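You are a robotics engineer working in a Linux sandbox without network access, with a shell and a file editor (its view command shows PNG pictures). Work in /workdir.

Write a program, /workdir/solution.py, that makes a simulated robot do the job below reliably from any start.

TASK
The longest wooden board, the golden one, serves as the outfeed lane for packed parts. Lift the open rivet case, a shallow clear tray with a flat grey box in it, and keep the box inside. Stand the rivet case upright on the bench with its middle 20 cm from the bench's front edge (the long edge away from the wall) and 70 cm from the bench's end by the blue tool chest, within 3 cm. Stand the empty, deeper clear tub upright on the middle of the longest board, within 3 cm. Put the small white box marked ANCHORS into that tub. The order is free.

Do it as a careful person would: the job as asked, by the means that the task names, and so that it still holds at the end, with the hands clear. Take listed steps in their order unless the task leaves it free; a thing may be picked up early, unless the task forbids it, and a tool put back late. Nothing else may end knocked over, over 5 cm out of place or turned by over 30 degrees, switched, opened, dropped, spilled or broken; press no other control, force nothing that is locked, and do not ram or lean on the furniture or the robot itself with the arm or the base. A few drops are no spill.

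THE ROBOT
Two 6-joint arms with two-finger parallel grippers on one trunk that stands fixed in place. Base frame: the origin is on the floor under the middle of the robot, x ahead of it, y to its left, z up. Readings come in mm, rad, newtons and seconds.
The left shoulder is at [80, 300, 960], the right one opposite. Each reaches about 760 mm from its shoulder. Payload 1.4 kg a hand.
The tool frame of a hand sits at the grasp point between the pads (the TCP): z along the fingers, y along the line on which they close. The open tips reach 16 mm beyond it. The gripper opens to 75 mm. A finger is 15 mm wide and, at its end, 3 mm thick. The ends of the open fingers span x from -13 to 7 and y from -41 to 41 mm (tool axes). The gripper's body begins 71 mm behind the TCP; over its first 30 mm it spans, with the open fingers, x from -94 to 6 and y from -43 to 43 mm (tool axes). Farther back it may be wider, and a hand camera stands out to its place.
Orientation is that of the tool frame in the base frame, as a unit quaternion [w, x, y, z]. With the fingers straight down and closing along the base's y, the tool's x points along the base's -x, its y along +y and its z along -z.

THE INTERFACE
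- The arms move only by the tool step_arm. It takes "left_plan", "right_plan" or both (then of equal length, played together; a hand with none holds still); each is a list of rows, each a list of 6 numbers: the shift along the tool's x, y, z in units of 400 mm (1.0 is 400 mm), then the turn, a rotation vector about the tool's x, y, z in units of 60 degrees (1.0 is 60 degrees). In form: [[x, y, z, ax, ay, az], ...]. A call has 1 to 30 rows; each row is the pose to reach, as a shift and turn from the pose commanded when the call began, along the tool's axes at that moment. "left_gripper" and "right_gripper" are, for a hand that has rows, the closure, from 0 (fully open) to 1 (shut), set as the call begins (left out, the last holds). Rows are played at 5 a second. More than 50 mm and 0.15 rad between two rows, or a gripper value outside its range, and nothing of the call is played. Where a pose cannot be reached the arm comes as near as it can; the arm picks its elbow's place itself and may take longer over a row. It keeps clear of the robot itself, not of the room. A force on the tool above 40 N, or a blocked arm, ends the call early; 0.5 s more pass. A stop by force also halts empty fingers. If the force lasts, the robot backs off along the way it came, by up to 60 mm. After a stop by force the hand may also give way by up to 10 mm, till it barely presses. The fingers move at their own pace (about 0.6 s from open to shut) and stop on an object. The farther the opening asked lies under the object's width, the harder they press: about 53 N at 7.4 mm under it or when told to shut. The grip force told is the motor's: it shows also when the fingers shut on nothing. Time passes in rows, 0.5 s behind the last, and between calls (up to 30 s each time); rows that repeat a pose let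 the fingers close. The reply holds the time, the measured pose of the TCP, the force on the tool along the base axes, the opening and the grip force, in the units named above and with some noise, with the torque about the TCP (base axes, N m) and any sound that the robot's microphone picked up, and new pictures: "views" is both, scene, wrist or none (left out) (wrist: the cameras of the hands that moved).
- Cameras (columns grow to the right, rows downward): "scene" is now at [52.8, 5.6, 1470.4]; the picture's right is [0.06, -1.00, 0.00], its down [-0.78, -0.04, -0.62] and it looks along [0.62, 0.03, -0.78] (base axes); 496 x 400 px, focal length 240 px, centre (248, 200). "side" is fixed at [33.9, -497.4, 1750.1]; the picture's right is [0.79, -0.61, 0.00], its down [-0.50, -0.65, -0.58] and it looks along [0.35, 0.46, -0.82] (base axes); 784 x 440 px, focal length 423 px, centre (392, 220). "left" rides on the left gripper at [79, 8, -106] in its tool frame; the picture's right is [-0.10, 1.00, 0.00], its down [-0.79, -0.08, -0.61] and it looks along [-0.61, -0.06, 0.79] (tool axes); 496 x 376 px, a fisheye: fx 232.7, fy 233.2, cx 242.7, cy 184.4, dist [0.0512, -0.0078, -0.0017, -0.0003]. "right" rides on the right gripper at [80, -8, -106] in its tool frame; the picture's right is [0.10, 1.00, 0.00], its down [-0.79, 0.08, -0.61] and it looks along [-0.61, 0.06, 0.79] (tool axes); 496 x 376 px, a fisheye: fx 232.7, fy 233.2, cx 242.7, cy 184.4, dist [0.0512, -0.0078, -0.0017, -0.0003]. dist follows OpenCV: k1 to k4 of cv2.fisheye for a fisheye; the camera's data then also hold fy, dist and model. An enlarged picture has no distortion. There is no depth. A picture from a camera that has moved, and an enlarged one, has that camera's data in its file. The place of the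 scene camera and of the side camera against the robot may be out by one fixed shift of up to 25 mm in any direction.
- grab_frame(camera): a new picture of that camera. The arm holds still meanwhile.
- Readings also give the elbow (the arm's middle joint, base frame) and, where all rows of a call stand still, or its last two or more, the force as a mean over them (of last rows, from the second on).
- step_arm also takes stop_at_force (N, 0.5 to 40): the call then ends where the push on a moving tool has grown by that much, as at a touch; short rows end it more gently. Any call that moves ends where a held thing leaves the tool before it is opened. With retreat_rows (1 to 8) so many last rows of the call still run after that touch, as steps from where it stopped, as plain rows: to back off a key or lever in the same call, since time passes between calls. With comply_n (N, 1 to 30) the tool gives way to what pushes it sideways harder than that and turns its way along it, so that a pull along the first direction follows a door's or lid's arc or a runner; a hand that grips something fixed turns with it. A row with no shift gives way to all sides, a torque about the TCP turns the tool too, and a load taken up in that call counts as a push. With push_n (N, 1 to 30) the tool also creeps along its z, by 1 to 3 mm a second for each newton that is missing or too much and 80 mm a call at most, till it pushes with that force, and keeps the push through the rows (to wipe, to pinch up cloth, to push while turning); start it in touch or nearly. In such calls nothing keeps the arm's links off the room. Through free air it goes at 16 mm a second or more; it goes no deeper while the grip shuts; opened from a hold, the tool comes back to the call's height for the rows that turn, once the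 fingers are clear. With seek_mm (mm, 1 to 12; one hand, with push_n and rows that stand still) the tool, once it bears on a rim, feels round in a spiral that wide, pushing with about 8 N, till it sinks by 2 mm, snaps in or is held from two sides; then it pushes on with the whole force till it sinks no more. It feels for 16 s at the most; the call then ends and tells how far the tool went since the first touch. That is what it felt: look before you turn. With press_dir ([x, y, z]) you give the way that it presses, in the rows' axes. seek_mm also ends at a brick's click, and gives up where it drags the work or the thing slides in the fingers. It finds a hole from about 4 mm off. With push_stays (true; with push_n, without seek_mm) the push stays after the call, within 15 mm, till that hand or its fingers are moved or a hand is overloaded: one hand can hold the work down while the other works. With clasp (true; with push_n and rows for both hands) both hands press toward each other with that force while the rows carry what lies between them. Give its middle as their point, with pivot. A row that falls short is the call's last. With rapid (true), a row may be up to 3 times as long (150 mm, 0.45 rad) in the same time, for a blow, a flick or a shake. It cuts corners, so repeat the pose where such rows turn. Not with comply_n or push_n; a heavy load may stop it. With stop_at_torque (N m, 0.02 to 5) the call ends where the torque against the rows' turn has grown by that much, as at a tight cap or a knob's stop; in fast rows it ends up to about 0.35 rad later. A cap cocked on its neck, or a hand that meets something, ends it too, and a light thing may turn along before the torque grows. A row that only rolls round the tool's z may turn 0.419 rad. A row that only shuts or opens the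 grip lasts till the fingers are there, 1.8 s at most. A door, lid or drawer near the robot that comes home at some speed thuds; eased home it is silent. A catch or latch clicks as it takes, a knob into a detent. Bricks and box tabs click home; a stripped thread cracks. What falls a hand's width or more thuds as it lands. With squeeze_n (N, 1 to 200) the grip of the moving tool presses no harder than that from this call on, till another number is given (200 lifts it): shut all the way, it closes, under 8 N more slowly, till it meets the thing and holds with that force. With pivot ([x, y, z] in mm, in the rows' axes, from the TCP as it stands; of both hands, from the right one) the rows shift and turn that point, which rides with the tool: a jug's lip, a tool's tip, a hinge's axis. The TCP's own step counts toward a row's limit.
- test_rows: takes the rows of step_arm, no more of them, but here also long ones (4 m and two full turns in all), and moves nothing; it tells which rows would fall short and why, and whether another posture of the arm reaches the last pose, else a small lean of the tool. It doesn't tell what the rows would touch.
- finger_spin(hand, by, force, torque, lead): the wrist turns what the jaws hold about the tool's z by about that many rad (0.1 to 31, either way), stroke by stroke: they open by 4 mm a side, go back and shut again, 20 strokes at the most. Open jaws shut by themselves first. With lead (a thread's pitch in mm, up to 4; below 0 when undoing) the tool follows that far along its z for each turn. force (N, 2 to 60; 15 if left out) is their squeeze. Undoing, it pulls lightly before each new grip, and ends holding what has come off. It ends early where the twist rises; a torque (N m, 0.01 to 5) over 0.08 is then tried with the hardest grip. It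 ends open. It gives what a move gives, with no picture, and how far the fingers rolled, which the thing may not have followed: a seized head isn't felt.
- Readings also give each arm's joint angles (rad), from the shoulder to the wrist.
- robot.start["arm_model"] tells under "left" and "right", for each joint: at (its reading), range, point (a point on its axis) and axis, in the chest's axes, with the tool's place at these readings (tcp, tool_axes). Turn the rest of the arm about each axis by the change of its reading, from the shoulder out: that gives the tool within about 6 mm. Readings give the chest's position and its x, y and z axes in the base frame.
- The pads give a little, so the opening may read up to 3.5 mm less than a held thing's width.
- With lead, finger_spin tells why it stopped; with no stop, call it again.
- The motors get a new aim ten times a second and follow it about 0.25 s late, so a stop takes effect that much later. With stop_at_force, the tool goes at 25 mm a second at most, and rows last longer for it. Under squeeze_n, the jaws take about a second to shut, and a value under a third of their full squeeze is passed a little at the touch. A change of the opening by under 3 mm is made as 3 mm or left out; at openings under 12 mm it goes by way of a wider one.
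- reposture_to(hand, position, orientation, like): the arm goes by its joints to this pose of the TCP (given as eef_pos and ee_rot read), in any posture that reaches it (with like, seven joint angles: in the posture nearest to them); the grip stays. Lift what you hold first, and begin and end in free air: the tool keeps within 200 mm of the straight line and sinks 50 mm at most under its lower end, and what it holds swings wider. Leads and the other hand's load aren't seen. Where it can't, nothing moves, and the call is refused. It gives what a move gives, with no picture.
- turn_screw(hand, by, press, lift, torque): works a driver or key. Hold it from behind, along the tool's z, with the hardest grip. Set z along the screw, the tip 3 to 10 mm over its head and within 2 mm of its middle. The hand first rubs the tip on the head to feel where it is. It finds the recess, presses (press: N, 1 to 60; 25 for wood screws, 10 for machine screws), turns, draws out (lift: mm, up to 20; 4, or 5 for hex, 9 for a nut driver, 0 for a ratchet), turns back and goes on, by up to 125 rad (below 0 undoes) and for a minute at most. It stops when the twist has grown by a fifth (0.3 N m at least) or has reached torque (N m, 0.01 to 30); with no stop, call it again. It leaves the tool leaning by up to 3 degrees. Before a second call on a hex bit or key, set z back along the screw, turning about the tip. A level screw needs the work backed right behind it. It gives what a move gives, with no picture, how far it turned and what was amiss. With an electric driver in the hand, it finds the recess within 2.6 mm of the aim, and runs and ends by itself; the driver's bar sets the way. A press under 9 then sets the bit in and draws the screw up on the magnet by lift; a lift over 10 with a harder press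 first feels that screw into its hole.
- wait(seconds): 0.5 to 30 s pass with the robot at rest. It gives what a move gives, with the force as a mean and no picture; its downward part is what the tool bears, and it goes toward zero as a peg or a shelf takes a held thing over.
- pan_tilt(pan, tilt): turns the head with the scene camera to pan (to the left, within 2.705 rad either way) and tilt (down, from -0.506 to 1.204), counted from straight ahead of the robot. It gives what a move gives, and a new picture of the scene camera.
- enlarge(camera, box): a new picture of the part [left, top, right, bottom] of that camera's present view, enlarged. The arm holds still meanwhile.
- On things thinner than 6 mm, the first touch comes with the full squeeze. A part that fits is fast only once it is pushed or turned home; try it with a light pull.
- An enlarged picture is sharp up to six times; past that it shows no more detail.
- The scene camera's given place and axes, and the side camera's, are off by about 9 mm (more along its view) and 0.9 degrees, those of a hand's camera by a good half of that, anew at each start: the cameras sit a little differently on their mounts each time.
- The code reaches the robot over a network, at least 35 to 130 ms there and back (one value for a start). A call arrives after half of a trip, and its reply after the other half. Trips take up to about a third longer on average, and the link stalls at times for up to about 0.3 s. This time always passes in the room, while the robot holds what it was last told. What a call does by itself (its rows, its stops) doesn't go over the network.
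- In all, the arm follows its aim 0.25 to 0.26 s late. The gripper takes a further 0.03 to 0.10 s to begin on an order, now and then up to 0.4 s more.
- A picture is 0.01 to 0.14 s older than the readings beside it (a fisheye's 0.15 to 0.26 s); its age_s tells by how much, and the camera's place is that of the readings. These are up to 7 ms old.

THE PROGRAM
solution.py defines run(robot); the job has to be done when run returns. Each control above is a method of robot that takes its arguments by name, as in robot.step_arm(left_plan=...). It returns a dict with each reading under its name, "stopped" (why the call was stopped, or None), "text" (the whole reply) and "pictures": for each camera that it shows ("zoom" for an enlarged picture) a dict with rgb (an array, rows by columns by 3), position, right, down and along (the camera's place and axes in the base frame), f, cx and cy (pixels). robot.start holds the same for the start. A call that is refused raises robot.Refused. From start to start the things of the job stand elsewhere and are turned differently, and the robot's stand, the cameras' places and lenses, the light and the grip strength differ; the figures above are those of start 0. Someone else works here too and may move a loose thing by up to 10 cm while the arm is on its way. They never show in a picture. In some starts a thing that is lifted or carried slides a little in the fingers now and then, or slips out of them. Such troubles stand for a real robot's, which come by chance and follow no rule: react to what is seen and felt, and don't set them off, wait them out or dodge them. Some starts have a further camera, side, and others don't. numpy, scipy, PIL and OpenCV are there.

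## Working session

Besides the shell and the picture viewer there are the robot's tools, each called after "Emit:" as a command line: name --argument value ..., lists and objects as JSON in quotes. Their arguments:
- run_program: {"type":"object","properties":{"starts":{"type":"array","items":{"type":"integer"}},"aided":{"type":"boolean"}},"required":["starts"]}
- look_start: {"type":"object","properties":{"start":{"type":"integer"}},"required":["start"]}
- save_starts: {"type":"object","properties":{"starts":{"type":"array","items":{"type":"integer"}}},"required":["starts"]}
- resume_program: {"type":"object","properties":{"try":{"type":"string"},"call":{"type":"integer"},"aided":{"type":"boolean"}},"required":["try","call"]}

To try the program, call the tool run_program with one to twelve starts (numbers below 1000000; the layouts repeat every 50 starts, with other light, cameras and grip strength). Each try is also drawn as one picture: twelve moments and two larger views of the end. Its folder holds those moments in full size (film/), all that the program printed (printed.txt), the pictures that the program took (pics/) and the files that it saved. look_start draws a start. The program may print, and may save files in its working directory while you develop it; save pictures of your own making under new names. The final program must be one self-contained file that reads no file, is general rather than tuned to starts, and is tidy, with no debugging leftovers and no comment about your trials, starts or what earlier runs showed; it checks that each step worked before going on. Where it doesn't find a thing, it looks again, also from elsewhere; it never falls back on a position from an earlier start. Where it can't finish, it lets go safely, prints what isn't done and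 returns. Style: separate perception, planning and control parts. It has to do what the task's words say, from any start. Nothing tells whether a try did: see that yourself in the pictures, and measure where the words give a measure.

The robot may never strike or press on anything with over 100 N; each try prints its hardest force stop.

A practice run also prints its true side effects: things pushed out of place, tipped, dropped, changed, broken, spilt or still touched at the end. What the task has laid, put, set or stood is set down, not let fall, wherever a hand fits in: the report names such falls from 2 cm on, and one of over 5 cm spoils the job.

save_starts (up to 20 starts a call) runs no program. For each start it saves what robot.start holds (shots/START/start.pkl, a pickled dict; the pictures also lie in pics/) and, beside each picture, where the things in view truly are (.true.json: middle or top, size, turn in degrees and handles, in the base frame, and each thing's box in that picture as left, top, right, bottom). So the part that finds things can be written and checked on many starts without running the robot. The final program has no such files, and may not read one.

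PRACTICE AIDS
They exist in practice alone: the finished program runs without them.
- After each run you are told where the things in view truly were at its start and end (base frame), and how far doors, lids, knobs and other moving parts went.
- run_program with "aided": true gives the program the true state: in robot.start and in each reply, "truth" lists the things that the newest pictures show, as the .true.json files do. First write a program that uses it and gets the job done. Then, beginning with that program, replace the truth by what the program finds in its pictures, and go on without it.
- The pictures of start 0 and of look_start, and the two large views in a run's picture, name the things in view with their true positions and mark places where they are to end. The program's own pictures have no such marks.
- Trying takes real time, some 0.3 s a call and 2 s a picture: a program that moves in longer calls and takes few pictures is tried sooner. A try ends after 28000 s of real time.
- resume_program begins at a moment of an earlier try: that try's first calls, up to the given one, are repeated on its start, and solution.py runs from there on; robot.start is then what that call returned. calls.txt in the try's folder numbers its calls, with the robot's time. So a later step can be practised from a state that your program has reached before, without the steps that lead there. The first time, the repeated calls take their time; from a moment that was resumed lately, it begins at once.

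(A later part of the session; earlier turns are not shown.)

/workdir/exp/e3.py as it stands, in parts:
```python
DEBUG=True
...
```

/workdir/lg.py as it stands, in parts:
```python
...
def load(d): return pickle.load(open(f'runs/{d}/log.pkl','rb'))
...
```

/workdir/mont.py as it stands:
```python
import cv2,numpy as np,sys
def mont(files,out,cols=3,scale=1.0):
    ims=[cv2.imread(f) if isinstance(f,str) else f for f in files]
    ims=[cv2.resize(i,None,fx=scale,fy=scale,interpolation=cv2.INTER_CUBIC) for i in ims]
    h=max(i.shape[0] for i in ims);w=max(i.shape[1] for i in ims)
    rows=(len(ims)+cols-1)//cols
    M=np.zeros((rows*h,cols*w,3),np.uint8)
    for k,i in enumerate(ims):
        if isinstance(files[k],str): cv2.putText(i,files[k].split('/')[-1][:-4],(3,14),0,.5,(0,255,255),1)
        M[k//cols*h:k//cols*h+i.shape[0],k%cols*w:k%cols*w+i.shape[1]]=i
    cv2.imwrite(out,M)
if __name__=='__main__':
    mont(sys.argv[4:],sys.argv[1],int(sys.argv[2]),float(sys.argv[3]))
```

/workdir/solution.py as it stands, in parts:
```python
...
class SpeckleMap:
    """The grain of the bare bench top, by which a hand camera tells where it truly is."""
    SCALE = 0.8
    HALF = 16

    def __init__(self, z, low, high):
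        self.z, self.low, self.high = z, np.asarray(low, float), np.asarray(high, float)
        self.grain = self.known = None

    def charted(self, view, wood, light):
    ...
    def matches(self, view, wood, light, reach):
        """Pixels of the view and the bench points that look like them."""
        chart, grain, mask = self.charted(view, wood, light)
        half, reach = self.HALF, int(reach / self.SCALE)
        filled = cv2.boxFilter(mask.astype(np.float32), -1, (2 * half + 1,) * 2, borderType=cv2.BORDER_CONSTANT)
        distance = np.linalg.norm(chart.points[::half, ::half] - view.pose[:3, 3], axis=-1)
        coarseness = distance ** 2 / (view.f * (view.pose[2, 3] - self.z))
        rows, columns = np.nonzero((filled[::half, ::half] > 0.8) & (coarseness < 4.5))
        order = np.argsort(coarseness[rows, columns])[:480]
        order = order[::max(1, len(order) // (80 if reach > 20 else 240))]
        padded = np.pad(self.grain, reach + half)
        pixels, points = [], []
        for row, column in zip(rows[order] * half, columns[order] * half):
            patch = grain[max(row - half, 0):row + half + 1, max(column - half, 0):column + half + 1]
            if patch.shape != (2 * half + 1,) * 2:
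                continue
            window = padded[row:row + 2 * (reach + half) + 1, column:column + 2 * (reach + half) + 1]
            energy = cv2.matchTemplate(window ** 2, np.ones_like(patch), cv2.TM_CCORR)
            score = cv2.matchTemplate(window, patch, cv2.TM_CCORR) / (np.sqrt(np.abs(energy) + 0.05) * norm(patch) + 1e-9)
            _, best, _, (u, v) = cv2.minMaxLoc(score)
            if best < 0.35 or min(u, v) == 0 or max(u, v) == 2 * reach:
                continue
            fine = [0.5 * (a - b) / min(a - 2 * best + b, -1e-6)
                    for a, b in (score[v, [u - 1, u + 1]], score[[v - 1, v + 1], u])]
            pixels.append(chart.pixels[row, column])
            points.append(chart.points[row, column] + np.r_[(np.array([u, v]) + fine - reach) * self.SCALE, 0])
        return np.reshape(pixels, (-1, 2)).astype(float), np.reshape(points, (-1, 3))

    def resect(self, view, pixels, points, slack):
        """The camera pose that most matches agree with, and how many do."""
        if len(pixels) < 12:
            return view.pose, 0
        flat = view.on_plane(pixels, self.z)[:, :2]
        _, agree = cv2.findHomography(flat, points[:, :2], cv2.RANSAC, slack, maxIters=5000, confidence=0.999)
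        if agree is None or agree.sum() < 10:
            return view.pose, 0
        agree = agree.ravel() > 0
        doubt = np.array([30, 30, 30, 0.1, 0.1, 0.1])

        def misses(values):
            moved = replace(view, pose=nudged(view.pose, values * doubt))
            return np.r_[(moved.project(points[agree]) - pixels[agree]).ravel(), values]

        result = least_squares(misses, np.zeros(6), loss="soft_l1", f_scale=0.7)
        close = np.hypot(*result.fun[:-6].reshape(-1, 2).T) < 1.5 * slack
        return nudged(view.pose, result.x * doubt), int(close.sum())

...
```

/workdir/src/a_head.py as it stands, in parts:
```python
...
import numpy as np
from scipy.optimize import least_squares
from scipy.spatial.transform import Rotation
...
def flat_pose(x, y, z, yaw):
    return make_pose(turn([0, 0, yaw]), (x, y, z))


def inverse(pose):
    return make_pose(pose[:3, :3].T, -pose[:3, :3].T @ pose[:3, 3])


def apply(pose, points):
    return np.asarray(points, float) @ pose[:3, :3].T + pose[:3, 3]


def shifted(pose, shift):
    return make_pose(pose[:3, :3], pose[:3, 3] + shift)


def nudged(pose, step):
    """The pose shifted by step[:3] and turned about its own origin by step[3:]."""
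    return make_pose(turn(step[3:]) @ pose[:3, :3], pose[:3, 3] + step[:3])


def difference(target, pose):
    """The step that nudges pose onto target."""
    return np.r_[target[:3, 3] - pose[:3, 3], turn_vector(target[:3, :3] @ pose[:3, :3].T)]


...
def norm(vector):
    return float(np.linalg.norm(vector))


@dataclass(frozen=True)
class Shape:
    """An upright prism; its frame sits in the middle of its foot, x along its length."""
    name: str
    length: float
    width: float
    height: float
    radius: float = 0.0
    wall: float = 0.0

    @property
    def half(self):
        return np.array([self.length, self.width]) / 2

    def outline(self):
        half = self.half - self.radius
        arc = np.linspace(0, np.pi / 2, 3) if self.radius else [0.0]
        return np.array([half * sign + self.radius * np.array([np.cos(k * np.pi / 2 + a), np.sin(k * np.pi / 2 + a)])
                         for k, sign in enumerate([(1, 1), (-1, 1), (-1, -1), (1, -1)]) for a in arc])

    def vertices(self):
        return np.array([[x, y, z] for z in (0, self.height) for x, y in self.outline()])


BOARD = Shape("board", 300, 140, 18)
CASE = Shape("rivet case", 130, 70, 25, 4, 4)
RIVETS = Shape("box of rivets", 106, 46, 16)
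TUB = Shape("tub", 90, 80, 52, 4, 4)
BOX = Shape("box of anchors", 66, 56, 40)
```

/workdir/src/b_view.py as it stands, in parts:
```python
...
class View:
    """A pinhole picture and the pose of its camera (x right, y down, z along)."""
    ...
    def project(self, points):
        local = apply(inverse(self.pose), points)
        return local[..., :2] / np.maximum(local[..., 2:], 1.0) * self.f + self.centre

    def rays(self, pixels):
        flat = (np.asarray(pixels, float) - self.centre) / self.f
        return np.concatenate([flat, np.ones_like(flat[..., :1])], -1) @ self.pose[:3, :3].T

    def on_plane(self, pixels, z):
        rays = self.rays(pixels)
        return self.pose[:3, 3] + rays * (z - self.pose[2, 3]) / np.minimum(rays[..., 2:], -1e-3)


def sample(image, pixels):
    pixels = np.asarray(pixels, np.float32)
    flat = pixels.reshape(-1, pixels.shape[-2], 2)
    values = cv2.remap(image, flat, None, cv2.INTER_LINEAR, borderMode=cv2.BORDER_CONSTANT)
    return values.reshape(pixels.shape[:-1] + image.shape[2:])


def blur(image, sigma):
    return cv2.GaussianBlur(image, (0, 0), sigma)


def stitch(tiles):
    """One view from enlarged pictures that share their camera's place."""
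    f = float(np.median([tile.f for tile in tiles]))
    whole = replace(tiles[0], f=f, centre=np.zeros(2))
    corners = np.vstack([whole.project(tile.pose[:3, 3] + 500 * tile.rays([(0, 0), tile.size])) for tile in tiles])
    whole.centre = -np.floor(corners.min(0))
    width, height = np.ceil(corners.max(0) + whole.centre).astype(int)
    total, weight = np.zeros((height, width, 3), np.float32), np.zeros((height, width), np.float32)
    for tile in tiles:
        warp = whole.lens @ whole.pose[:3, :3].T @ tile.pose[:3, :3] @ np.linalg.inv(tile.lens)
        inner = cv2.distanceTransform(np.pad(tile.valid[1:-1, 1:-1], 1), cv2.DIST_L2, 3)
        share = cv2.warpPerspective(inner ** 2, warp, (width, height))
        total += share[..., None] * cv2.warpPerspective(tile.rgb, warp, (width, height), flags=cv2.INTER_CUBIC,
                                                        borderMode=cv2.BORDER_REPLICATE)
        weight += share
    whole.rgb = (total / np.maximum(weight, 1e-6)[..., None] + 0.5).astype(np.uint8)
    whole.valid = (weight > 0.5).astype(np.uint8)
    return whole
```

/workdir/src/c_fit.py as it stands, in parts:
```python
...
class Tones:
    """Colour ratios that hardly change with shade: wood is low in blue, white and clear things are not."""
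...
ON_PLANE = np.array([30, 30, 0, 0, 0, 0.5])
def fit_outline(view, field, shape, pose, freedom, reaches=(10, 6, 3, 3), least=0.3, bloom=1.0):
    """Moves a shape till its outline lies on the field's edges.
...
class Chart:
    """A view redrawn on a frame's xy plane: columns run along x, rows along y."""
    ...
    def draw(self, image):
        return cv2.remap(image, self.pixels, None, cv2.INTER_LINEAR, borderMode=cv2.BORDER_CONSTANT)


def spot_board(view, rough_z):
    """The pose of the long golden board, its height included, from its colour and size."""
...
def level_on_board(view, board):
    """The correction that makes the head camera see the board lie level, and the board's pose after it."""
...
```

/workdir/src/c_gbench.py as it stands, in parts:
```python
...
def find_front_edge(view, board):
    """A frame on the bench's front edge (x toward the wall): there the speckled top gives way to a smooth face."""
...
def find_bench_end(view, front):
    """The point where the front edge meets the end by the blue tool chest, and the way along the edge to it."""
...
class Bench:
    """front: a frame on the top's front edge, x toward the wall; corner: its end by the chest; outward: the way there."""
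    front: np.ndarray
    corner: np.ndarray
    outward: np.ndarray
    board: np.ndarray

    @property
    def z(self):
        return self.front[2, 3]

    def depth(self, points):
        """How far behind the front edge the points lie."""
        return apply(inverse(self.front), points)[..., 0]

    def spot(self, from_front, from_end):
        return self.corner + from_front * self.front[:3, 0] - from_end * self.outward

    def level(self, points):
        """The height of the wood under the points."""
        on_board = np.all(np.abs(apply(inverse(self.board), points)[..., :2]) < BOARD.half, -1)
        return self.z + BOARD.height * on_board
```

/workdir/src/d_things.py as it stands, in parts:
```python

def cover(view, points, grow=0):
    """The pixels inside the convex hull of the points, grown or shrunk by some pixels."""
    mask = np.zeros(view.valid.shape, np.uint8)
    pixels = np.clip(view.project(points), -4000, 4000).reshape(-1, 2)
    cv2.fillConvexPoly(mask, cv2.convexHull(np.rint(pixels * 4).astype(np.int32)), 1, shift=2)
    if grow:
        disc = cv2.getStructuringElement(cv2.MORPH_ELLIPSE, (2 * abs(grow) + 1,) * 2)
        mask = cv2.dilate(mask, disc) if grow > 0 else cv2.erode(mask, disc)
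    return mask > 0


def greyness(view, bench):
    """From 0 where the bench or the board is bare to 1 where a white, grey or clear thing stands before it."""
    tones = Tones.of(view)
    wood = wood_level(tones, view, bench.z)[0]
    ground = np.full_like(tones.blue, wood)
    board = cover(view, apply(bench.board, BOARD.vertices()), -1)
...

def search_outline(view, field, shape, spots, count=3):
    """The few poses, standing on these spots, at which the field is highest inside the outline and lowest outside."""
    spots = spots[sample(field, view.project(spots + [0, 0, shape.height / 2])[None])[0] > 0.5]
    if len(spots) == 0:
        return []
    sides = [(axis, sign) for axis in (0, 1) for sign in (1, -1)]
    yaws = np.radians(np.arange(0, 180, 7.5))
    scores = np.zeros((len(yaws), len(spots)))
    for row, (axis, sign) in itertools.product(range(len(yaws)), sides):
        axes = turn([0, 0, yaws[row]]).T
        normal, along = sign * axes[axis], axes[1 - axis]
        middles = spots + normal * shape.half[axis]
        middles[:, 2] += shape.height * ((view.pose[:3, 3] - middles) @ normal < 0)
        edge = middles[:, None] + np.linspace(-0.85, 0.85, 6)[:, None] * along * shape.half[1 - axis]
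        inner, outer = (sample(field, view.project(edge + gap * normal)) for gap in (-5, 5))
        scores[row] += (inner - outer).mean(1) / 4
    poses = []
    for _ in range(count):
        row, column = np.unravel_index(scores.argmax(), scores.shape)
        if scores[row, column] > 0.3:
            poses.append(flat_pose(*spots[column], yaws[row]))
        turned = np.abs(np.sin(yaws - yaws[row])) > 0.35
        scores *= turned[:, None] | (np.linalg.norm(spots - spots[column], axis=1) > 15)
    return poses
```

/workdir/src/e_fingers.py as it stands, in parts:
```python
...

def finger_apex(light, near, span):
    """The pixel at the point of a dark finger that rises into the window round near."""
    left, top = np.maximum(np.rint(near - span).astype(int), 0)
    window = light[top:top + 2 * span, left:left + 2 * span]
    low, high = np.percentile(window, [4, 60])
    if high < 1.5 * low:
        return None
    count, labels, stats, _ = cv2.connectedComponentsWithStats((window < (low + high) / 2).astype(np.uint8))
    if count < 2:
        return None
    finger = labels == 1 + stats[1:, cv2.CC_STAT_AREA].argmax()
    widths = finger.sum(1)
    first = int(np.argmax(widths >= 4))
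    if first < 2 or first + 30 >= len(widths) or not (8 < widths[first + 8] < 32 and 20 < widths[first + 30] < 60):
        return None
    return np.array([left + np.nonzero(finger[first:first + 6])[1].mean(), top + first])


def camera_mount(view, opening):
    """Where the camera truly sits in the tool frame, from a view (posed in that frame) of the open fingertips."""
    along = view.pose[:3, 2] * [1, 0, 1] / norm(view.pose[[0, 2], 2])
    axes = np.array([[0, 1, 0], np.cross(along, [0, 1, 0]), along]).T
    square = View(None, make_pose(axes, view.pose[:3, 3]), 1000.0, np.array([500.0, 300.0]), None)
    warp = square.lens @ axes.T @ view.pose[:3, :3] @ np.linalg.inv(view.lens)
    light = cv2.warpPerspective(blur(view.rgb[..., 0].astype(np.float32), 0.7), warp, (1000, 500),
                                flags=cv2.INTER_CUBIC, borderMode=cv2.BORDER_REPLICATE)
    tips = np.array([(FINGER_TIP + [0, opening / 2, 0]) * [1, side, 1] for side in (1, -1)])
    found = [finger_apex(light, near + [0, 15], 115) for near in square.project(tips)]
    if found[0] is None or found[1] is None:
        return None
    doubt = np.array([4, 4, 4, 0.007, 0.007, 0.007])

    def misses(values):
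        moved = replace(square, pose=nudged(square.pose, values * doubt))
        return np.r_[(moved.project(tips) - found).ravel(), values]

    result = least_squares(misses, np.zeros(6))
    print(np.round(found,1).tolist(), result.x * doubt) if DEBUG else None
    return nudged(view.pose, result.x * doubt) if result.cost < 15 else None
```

```bash
cd /workdir && mkdir -p old && cp -r src old/src1 && python3 - <<'EOF'
s=open('src/a_head.py').read()
s=s[:s.index('BOARD = Shape(')]+'''@dataclass
class Thing:
    shape: Shape
    pose: np.ndarray

    @property
    def vertices(self):
        return apply(self.pose, self.shape.vertices())

    def spans(self, points, margin=0.0):
        """Whether the points lie over the footprint."""
        return np.all(np.abs(apply(inverse(self.pose), points)[..., :2]) < self.shape.half + margin, -1)

    def overlaps(self, other):
        share = np.array(list(itertools.product(np.linspace(-1, 1, 7), repeat=2)))
        return bool(other.spans(apply(self.pose, np.c_[share * self.shape.half, np.zeros(len(share))]), -4).any())


BOARD = Shape("board", 300, 140, 18)
CASE = Shape("rivet case", 130, 70, 25, 4, 4)
RIVETS = Shape("box of rivets", 106, 46, 16)
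TUB = Shape("tub", 90, 80, 52, 4, 4)
BOX = Shape("box of anchors", 66, 56, 40)
BOX_ON_A_SIDE = (Shape(BOX.name, 66, 40, 56), Shape(BOX.name, 56, 40, 66))
CASE_FROM_FRONT, CASE_FROM_END = 200.0, 700.0

FINGER_TIP = np.array([6.0, 1.65, 15.5])
FINGER_SECTIONS = ((16, -9, 2.5), (-14, -32, 6.5), (-35, -48, 15), (-71, -94, 30))
FULL_OPENING = 75.0


def finger_corners(opening):
    """Corners of the cross-sections of both fingers in the tool frame: finger, section, corner, axis."""
    return np.array([[[[x, side * (opening / 2 + y), z] for x in (back, 7) for y in (0, thick)]
                      for z, back, thick in FINGER_SECTIONS] for side in (1, -1)], float)
'''
open('src/a_head.py','w').write(s)

s=open('src/e_fingers.py').read()
s='\n\n'+s[s.index('def finger_apex'):]
s=s.replace("    print(np.round(found,1).tolist(), result.x * doubt) if DEBUG else None\n","")
s+='''

def without_hand(view, opening):
    """A view, posed in the tool frame, with the gripper masked out."""
    body = list(itertools.product((-94, 8), (-70, 70), (-71, -90)))
    hidden = cover(view, body, 4)
    for finger in finger_corners(opening):
        for k in range(len(finger) - 1):
            hidden |= cover(view, finger[k:k + 2], 4)
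    return replace(view, valid=view.valid * ~hidden)
'''
open('src/e_fingers.py','w').write(s)

s=open('src/b_view.py').read()
s=s.replace('''def stitch(tiles):''','''def cover(view, points, grow=0):
    """The pixels inside the convex hull of the points, grown or shrunk by some pixels."""
    mask = np.zeros(view.valid.shape, np.uint8)
    local = apply(inverse(view.pose), np.reshape(points, (-1, 3)))
    ahead, behind = local[local[:, 2] > 5], local[local[:, 2] <= 5]
    if len(ahead):
        cuts = [a + (b - a) * (a[2] - 5) / (a[2] - b[2]) for a in ahead for b in behind]
        pixels = view.project(apply(view.pose, np.vstack([ahead, *cuts])))
        cv2.fillConvexPoly(mask, cv2.convexHull(np.rint(pixels * 4).astype(np.int32)), 1, shift=2)
    if grow:
        disc = cv2.getStructuringElement(cv2.MORPH_ELLIPSE, (2 * abs(grow) + 1,) * 2)
        mask = cv2.dilate(mask, disc) if grow > 0 else cv2.erode(mask, disc)
    return mask > 0


def stitch(tiles):''')
s=s.replace('''        return self.pose[:3, 3] + rays * (z - self.pose[2, 3]) / np.minimum(rays[..., 2:], -1e-3)
''','''        return self.pose[:3, 3] + rays * (z - self.pose[2, 3]) / np.minimum(rays[..., 2:], -1e-3)

    def ground(self, z):
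        """Where every pixel's ray meets a level plane."""
        return self.on_plane(np.dstack(np.meshgrid(*map(np.arange, self.size))), z)
''')
open('src/b_view.py','w').write(s)

s=open('src/c_gbench.py').read()
s=s.replace('    board: np.ndarray\n','    board: Thing\n')
s=s[:s.index('    def level(self')]+'''    @property
    def strip(self):
        """The depth of the working strip, which ends behind the board."""
        return self.depth(self.board.vertices).max() + 10

    def level(self, points):
        """The height of the wood under the points."""
        return self.z + BOARD.height * self.board.spans(points)
'''
open('src/c_gbench.py','w').write(s)
EOF
cat > src/d_locate.py <<'EOF'


@dataclass
class Backdrop:
    """What a view shows of the wood.

    strip: the pixels that look onto the working strip; bare: those that show bare bench;
    grey: from 0 on bare bench or board to 1 where a white, grey or clear thing stands before them."""
    tones: Tones
    strip: np.ndarray
    bare: np.ndarray
    grey: np.ndarray

    @staticmethod
    def of(view, bench, things):
        tones, points = Tones.of(view, 0.7), view.ground(bench.z)
        depth, seen = bench.depth(points), view.valid > 0
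        near = np.linalg.norm(points - bench.board.pose[:3, 3], axis=-1) < 800
        board = cover(view, bench.board.vertices, -1)
        strip = seen & (board | (near & (depth > -8) & (depth < bench.strip)))
        free = seen & near & (depth > 4)
        for thing in [bench.board, *things]:
            free &= ~cover(view, thing.vertices, 3)
        wooden = free & strip & (tones.blue < -0.1)
        blue, green = -0.32, -0.26
        if wooden.sum() > 300:
            blue, green = np.median(tones.blue[wooden]), np.median(tones.green[wooden])
        bare = free & (np.abs(blur(tones.blue, 1.5) - blue) < 0.08) & (np.abs(blur(tones.green, 1.5) - green) < 0.1)
        golden = tones.blue[board & seen & (tones.blue < blue - 0.08)]
        wood = np.where(board, np.percentile(golden, 65) if len(golden) > 200 else blue - 0.18, blue).astype(np.float32)
        return Backdrop(tones, strip, bare, np.clip((tones.blue - blur(wood, 0.7)) / (0.04 + 0.2 * np.abs(wood)), 0, 1))


class SpeckleMap:
    """The grain of the bare bench top, by which a hand camera tells where it truly is."""
    SCALE = 0.8
    HALF = 16

    def __init__(self, z, low, high):
        self.z, self.low, self.high = z, np.asarray(low, float), np.asarray(high, float)
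        self.grain = self.known = None

    def charted(self, view, backdrop):
        """The fine grain in a view, with the shade taken out."""
        chart = Chart(view, flat_pose(0, 0, self.z, 0), self.low, self.high, self.SCALE)
        mask = cv2.erode((chart.draw(backdrop.bare.astype(np.float32)) > 0.9).astype(np.uint8), np.ones((5, 5), np.uint8))
        light, weight = chart.draw(backdrop.tones.light), mask.astype(np.float32)
        fine, broad = (blur(light * weight, sigma) / np.maximum(blur(weight, sigma), 1e-3) for sigma in (0.9, 5.0))
        return chart, (fine - broad) * weight, mask > 0

    def add(self, view, backdrop):
        _, grain, mask = self.charted(view, backdrop)
        if self.grain is not None:
            grain, mask = np.where(self.known, self.grain, grain), self.known | mask
        self.grain, self.known = grain, mask

    def share_known(self, points):
        """For each row of points, how many lie on bench that was seen bare."""
        return sample(self.known.astype(np.float32), (points[..., :2] - self.low) / self.SCALE).mean(-1)

    def matches(self, view, backdrop, reach):
        """Pixels of the view and the bench points that look like them."""
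        chart, grain, mask = self.charted(view, backdrop)
        half, reach = self.HALF, int(reach / self.SCALE)
        filled = cv2.boxFilter((mask & self.known).astype(np.float32), -1, (2 * half + 1,) * 2, borderType=cv2.BORDER_CONSTANT)
        distance = np.linalg.norm(chart.points[::half, ::half] - view.pose[:3, 3], axis=-1)
        coarseness = distance ** 2 / (view.f * max(view.pose[2, 3] - self.z, 1))
        rows, columns = np.nonzero((filled[::half, ::half] > 0.7) & (coarseness < 5))
        order = np.argsort(coarseness[rows, columns])[:480]
        order = order[::max(1, len(order) // (80 if reach > 20 else 240))]
        padded = np.pad(self.grain, reach + half)
        pixels, points = [], []
        for row, column in zip(rows[order] * half, columns[order] * half):
            patch = grain[max(row - half, 0):row + half + 1, max(column - half, 0):column + half + 1]
            if patch.shape != (2 * half + 1,) * 2:
                continue
            window = padded[row:row + 2 * (reach + half) + 1, column:column + 2 * (reach + half) + 1]
            energy = cv2.matchTemplate(window ** 2, np.ones_like(patch), cv2.TM_CCORR)
            score = cv2.matchTemplate(window, patch, cv2.TM_CCORR) / (np.sqrt(np.abs(energy) + 0.05) * norm(patch) + 1e-9)
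            _, best, _, (u, v) = cv2.minMaxLoc(score)
            if best < 0.35 or min(u, v) == 0 or max(u, v) == 2 * reach:
                continue
            fine = [0.5 * (a - b) / min(a - 2 * best + b, -1e-6)
                    for a, b in (score[v, [u - 1, u + 1]], score[[v - 1, v + 1], u])]
            pixels.append(chart.pixels[row, column])
            points.append(chart.points[row, column] + np.r_[(np.array([u, v]) + fine - reach) * self.SCALE, 0])
        return np.reshape(pixels, (-1, 2)).astype(float), np.reshape(points, (-1, 3))

    def resect(self, view, pixels, points, slack, doubt):
        """The camera pose that most matches agree with, and how many do."""
        if len(pixels) < 10:
            return view.pose, 0
        flat = view.on_plane(pixels, self.z)[:, :2]
        _, agree = cv2.findHomography(flat, points[:, :2], cv2.RANSAC, slack, maxIters=5000, confidence=0.999)
        if agree is None or agree.sum() < 8:
            return view.pose, 0
        agree = agree.ravel() > 0

        def misses(values):
            moved = replace(view, pose=nudged(view.pose, values * doubt))
            return np.r_[(moved.project(points[agree]) - pixels[agree]).ravel(), values]

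        result = least_squares(misses, np.zeros(6), loss="soft_l1", f_scale=0.7)
        close = np.hypot(*result.fun[:-6].reshape(-1, 2).T) < 2 * slack
        return nudged(view.pose, result.x * doubt), int(close.sum())

    def locate(self, view, backdrop, reach):
        """The true pose of a camera that is thought to be at view.pose (to within reach on the bench), or None."""
        doubt = reach * np.array([0.3, 0.3, 0.3, 0.0015, 0.0015, 0.0015])
        for lift in (0, 0.4 * reach, -0.4 * reach):
            trial = replace(view, pose=shifted(view.pose, [0, 0, lift]))
            for span, slack in ((reach, 2.0), (7, 1.2), (3, 0.8)):
                pose, count = self.resect(trial, *self.matches(trial, backdrop, span), slack, doubt)
                trial = replace(trial, pose=pose)
                if count < 8:
                    break
            TRACE('locate', lift, count)
            if count >= 20:
                return trial.pose
        return None
EOF
python3 - <<'EOF'
s=open('/workdir/src/d_things.py').read()
s='\n\n'+s[s.index('def search_outline'):]
s+='''

def refit(view, backdrop, thing, others, freedom, reaches):
    """Fits an outline where it shows against wood, clear of the other things."""
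    valid = backdrop.strip.copy()
    for other in others:
        valid &= ~cover(view, other.vertices, 2)
    return fit_outline(replace(view, valid=valid.astype(np.uint8)), backdrop.grey, thing.shape, thing.pose, freedom, reaches)


def brightness(view, backdrop, points):
    """How much brighter (log) in blue than the bench the patch round these points is."""
    blue = backdrop.tones.light + backdrop.tones.blue
    patch = cover(view, points)
    around = cover(view, points, 90) & backdrop.bare
    return np.median(blue[patch]) - np.median(blue[around]) if patch.any() and around.any() else 0.0


def has_left(view, backdrop, thing):
    """Whether bare wood shows where the thing should be."""
    inside = cover(view, thing.vertices, -2) & backdrop.strip
    return inside.sum() > 150 and (blur(backdrop.grey, 1.0)[inside] < 0.3).mean() > 0.15


def find_content(view, backdrop, holder, shape):
    """The opaque box that stands in a clear holder, or None."""
    top = flat_pose(0, 0, holder.shape.wall + shape.height, 0)
    lid = replace(shape, height=0.1)
    middle = apply(holder.pose @ top, lid.vertices() * 0.5)
    wood = np.median(backdrop.tones.blue[backdrop.bare])
    TRACE('content', shape.name, np.median(backdrop.tones.blue[cover(view, middle)]) - wood, brightness(view, backdrop, middle))
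    if np.median(backdrop.tones.blue[cover(view, middle)]) < wood + 0.22:
        return None
    if shape.name == BOX.name and brightness(view, backdrop, middle) < 0.4:
        return None
    blue = backdrop.tones.light + backdrop.tones.blue
    fits = [fit_outline(view, blue, lid, holder.pose @ top @ flat_pose(0, 0, 0, yaw), [5, 5, 0, 0, 0, 0.15], least=0.08)
            for yaw in ((0, np.pi / 2) if shape.length < holder.shape.width else (0,))]
    best = max(fits, key=lambda fit: fit.support)
    TRACE('lid', best.support, difference(best.pose, holder.pose @ top))
    return Thing(shape, (best.pose if best.support > 0.4 else holder.pose @ top) @ flat_pose(0, 0, -shape.height, 0))


def find_things(view, bench):
    """The case, the tub and the two boxes, by name, as far as the view shows them."""
    backdrop = Backdrop.of(view, bench, [])
    smooth = blur(backdrop.grey, 1.5)
    spots = Chart(view, bench.front, (8, -900), (bench.strip + 90, 900), 4).points.reshape(-1, 3)
    spots[:, 2] = bench.level(spots)
    things = {}

    def assign(shapes):
        fits = [(fit_outline(view, backdrop.grey, shape, pose, ON_PLANE), shape)
                for shape in shapes for pose in search_outline(view, smooth, shape, spots)]
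        for fit, shape in sorted(fits, key=lambda entry: -entry[0].support):
            thing = Thing(shape, fit.pose)
            if fit.support < 0.55 or shape.name in things or any(thing.overlaps(other) for other in things.values()):
                continue
            glow = brightness(view, backdrop, thing.vertices[len(thing.vertices) // 2:])
            TRACE('thing', shape.name, shape.height, fit.support, glow)
            if (glow > 0.4) if shape.name == BOX.name else (glow > -0.3):
                things[shape.name] = thing

    assign([CASE, TUB, BOX, *BOX_ON_A_SIDE])
    for name, thing in things.items():
        fit = refit(view, backdrop, thing, [other for other in things.values() if other is not thing], ON_PLANE, (4, 3))
        things[name] = Thing(thing.shape, fit.pose) if fit.support > 0.6 else thing
    for holder, shape in ((TUB, BOX), (CASE, RIVETS)):
        if holder.name in things and shape.name not in things:
            content = find_content(view, backdrop, things[holder.name], shape)
            things.update({shape.name: content} if content else {})
    if RIVETS.name not in things:
        assign([RIVETS])
    return things
'''
open('/workdir/src/d_things.py','w').write(s)
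EOF
cat > dev.py <<'EOF'
import glob,os,sys
import numpy as np
def load_src(g):
    g['VERBOSE']=True
    def TRACE(*a):
        if g['VERBOSE']: print('     .',*[np.round(x,2) if isinstance(x,(float,np.floating,np.ndarray)) else x for x in a])
    g['TRACE']=TRACE
    for f in sorted(glob.glob('/workdir/src/*.py')):
        exec(compile(open(f).read(),f,'exec'),g)
EOF
cat > t14.py <<'EOF'
import dev,lg,sys,glob,pickle,time
from mont import mont
dev.load_src(globals())
np.set_printoptions(precision=2,suppress=True,linewidth=250)
S=pickle.load(open('scans.pkl','rb'))
ims=[]
for d,e in S.items():
    base,V=View(**e['base']),View(**e['V'])
    corr,fit=level_on_board(V,spot_board(base,930))
    V.pose=corr@V.pose;base.pose=corr@base.pose
    F=find_front_edge(V,fit.pose)
    B=Bench(F,*find_bench_end(base,F),Thing(BOARD,fit.pose))
    bx,by,z=fit.pose[:3,3]
    t=time.time();things=find_things(V,B);print(d,list(things),'%.1f'%(time.time()-t))
    M=SpeckleMap(z,(bx-220,by-340),(bx+160,by+490))
    M.add(V,Backdrop.of(V,B,things.values()))
    bd=Backdrop.of(base,B,things.values());print([has_left(base,bd,t) for t in things.values()],[has_left(base,bd,Thing(t.shape,shifted(t.pose,[0,25,0]))) for t in things.values()])
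    L=lg.load(d)
    idx=[k for k,e in enumerate(L) if e[0]=='note:fing']
    for k in idx[::2]:
        kw=L[k][1];v=View.of(L[k+1][2]['pictures']['zoom']);v.pose=inverse(kw['measured'])@v.pose
        m=camera_mount(v,kw['opening'])
        w=View.of(L[k+2][2]['pictures']['zoom']);w.pose=m;w=without_hand(w,75)
        w.pose=kw['measured']@m
        t=time.time()
        bd=Backdrop.of(w,B,things.values())
        p=M.locate(w,bd,45)
        if p is not None:
            T=p@inverse(m)
            print(d,kw['side'],'world diff',difference(T,kw['measured'])*[1,1,1,57,57,57],'%.1fs'%(time.time()-t))
        else: print(d,kw['side'],'FAIL')
        im=np.ascontiguousarray(w.rgb[...,::-1]);im[bd.bare,1]=255;im[w.valid==0,0]=200
        ims.append(im)
mont(ims[:6],'view/wide.png',3,1)
EOF
python3 t14.py
```

```text
Traceback (most recent call last):
  File "/workdir/t14.py", line 14, in <module>
    t=time.time();things=find_things(V,B);print(d,list(things),'%.1f'%(time.time()-t))
                         ~~~~~~~~~~~^^^^^
  File "/workdir/src/d_things.py", line 90, in find_things
    assign([CASE, TUB, BOX, *BOX_ON_A_SIDE])
    ~~~~~~^^^^^^^^^^^^^^^^^^^^^^^^^^^^^^^^^^
  File "/workdir/src/d_things.py", line 80, in assign
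    for shape in shapes for pose in search_outline(view, smooth, shape, spots)]
                                    ~~~~~~~~~~~~~~^^^^^^^^^^^^^^^^^^^^^^^^^^^^
  File "/workdir/src/d_things.py", line 5, in search_outline
    spots = spots[sample(field, view.project(spots + [0, 0, shape.height / 2])[None])[0] > 0.5]
                  ~~~~~~^^^^^^^^^^^^^^^^^^^^^^^^^^^^^^^^^^^^^^^^^^^^^^^^^^^^^^^^^^^^^
  File "/workdir/src/b_view.py", line 52, in sample
    values = cv2.remap(image, flat, None, cv2.INTER_LINEAR, borderMode=cv2.BORDER_CONSTANT)
cv2.error: OpenCV(4.12.0) /io/opencv/modules/imgproc/src/imgwarp.cpp:1713: error: (-215:Assertion failed) dst.cols < SHRT_MAX && dst.rows < SHRT_MAX && src.cols < SHRT_MAX && src.rows < SHRT_MAX in function 'remap'
```

View /workdir/view/wide.png

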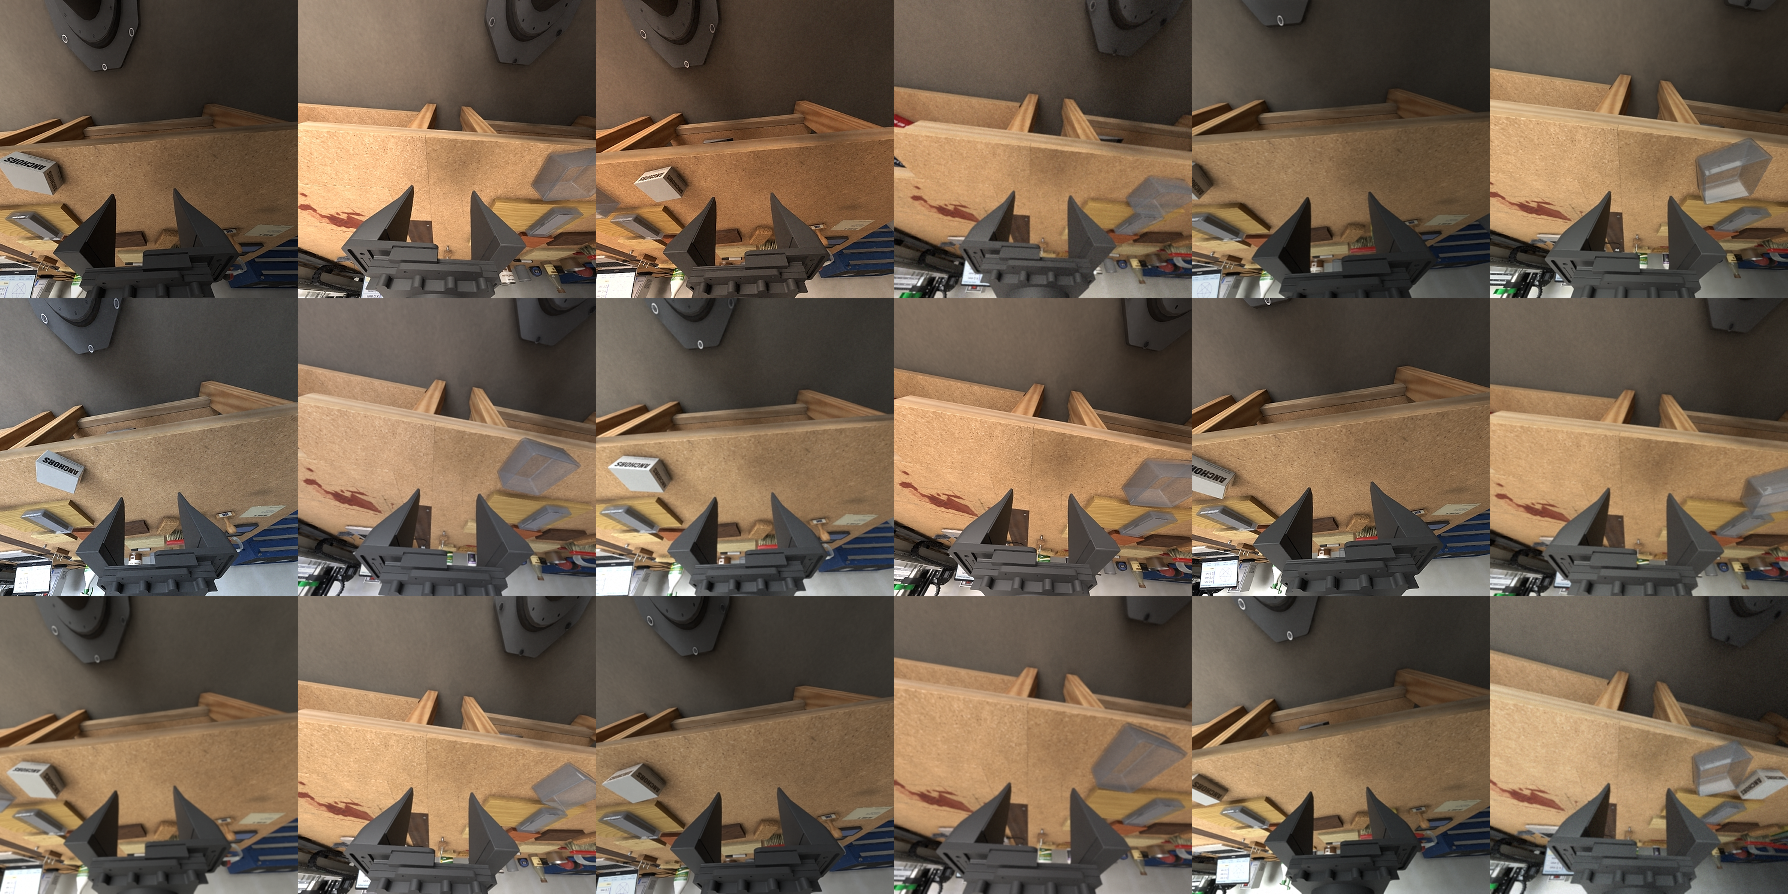

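```bash
cd /workdir && python3 - <<'EOF'
s=open('src/b_view.py').read()
old=s[s.index('def sample'):s.index('def blur')]
new='''def sample(image, pixels):
    """A one-channel image at any array of pixels; 0 outside it."""
    return map_coordinates(image, np.moveaxis(pixels[..., ::-1], -1, 0), order=1)


'''
open('src/b_view.py','w').write(s.replace(old,new))
s=open('src/a_head.py').read()
open('src/a_head.py','w').write(s.replace('from scipy.optimize','from scipy.ndimage import map_coordinates\nfrom scipy.optimize'))
s=open('src/d_things.py').read()
open('src/d_things.py','w').write(s.replace('shape.height / 2])[None])[0] > 0.5]','shape.height / 2])) > 0.5]'))
EOF
python3 t14.py
```

```text
     . thing box of anchors 40 1.0 0.6
     . thing rivet case 25 0.95 0.22
     . thing tub 52 0.87 -0.0
     . content box of rivets 0.32 0.46
     . lid 0.87 [-2.51 -0.17  0.    0.    0.   -0.  ]
004_start1 ['box of anchors', 'rivet case', 'tub', 'box of rivets'] 3.7
[np.False_, np.False_, np.False_, np.False_] [np.True_, np.True_, np.True_, np.False_]
     . locate 0 344
004_start1 left world diff [  5.29  -1.67 -13.93  -1.54   1.36   1.01] 0.6s
     . locate 0 264
004_start1 right world diff [ -3.31  10.07 -17.5    1.76   3.02  -3.41] 0.5s
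     . thing box of anchors 40 1.0 0.65
     . thing rivet case 25 0.91 0.37
     . thing tub 52 0.8 0.02
     . content box of rivets 0.33 0.52
     . lid 0.81 [-2.71  0.09  0.    0.    0.   -0.  ]
004_start10 ['box of anchors', 'rivet case', 'tub', 'box of rivets'] 3.4
[np.False_, np.False_, np.False_, np.False_] [np.True_, np.True_, np.True_, np.False_]
     . locate 0 340
004_start10 left world diff [-15.17  -4.65  -6.09   0.49  -0.51   0.43] 0.6s
     . locate 0 234
004_start10 right world diff [-21.8   -3.85  -7.38   0.2   -1.58  -0.97] 0.5s
     . thing rivet case 25 0.99 0.23
     . thing box of anchors 40 0.99 0.59
     . thing tub 52 0.89 -0.11
     . content box of rivets 0.33 0.47
     . lid 0.9 [-2.61 -0.    0.    0.    0.   -0.  ]
004_start11 ['rivet case', 'box of anchors', 'tub', 'box of rivets'] 3.4
[np.False_, np.False_, np.False_, np.False_] [np.True_, np.True_, np.True_, np.False_]
     . locate 0 365
004_start11 left world diff [ -1.21   0.66 -14.07   2.03   2.83   3.45] 0.6s
     . locate 0 211
004_start11 right world diff [  2.42  -0.21 -11.74   0.55   0.59   0.29] 0.5s
     . thing rivet case 25 0.99 0.27
     . thing box of anchors 40 0.99 0.6
     . thing tub 52 0.98 -0.06
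     . content box of rivets 0.33 0.51
     . lid 0.8 [-3.07  0.01  0.    0.    0.   -0.01]
004_start13 ['rivet case', 'box of anchors', 'tub', 'box of rivets'] 3.7
[np.False_, np.False_, np.False_, np.False_] [np.True_, np.True_, np.False_, np.False_]
     . locate 0 375
004_start13 left world diff [-6.96  0.55 10.31  0.98  2.06 -1.2 ] 0.7s
     . locate 0 219
004_start13 right world diff [-7.36  2.58 10.24 -1.64 -0.73  1.23] 0.5s
     . thing box of anchors 40 1.0 0.62
     . thing rivet case 25 0.97 0.29
     . thing tub 52 0.89 -0.05
     . content box of rivets 0.33 0.48
     . lid 0.8 [-2.48  0.01  0.    0.    0.   -0.  ]
004_start17 ['box of anchors', 'rivet case', 'tub', 'box of rivets'] 3.7
[np.False_, np.False_, np.False_, np.False_] [np.True_, np.True_, np.True_, np.False_]
     . locate 0 348
004_start17 left world diff [ 8.91 -1.37 -9.99  0.37  0.3   1.44] 0.6s
     . locate 0 242
004_start17 right world diff [  4.    -2.56 -12.53  -2.14   0.56   2.19] 0.5s
     . thing box of anchors 40 1.0 0.64
     . thing rivet case 25 0.97 0.33
     . thing tub 52 0.9 -0.0
     . content box of rivets 0.33 0.5
     . lid 0.8 [-2.82  0.55  0.    0.    0.    0.  ]
004_start3 ['box of anchors', 'rivet case', 'tub', 'box of rivets'] 3.2
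[np.False_, np.False_, np.False_, np.False_] [np.True_, np.True_, np.True_, np.False_]
     . locate 0 368
004_start3 left world diff [ 8.68  2.16 -0.58  0.54 -0.78 -1.12] 0.6s
     . locate 0 289
004_start3 right world diff [-7.42  8.92 -3.06 -0.56  1.96 -2.7 ] 0.5s
     . thing box of anchors 40 1.0 0.64
     . thing rivet case 25 0.97 0.31
     . thing tub 52 0.92 -0.02
     . content box of rivets 0.33 0.51
     . lid 0.83 [-2.58  0.16  0.    0.    0.   -0.  ]
004_start4 ['box of anchors', 'rivet case', 'tub', 'box of rivets'] 3.4
[np.False_, np.False_, np.False_, np.False_] [np.True_, np.True_, np.False_, np.False_]
     . locate 0 290
004_start4 left world diff [-1.38  0.13 -3.47  0.2  -0.63  0.02] 0.5s
     . locate 0 272
004_start4 right world diff [-0.72  6.49 -5.7   0.87 -0.39  0.48] 0.5s
     . thing rivet case 25 1.0 0.25
     . thing box of anchors 40 0.93 0.63
     . thing tub 52 0.93 -0.05
     . content box of rivets 0.33 0.5
     . lid 0.92 [-2.71  0.08  0.    0.    0.   -0.  ]
004_start6 ['rivet case', 'box of anchors', 'tub', 'box of rivets'] 3.1
[np.False_, np.False_, np.False_, np.False_] [np.True_, np.True_, np.True_, np.False_]
     . locate 0 334
004_start6 left world diff [  9.67  -6.83 -12.72   2.31   2.    -1.21] 0.5s
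     . locate 0 178
004_start6 right world diff [  9.6  -10.87 -11.55   0.3   -1.     0.69] 0.4s
     . thing rivet case 25 0.99 0.33
     . thing tub 52 0.91 -0.1
     . thing box of anchors 40 0.72 0.56
     . content box of rivets 0.32 0.48
     . lid 0.85 [-2.45  0.05  0.    0.    0.   -0.  ]
004_start8 ['rivet case', 'tub', 'box of anchors', 'box of rivets'] 3.4
[np.False_, np.False_, np.False_, np.False_] [np.True_, np.False_, np.True_, np.False_]
     . locate 0 403
004_start8 left world diff [-5.17  9.83  3.72  0.78 -0.95 -2.64] 0.7s
     . locate 0 174
004_start8 right world diff [-8.88 16.59 -1.53  1.11  1.16  3.99] 0.5s
```

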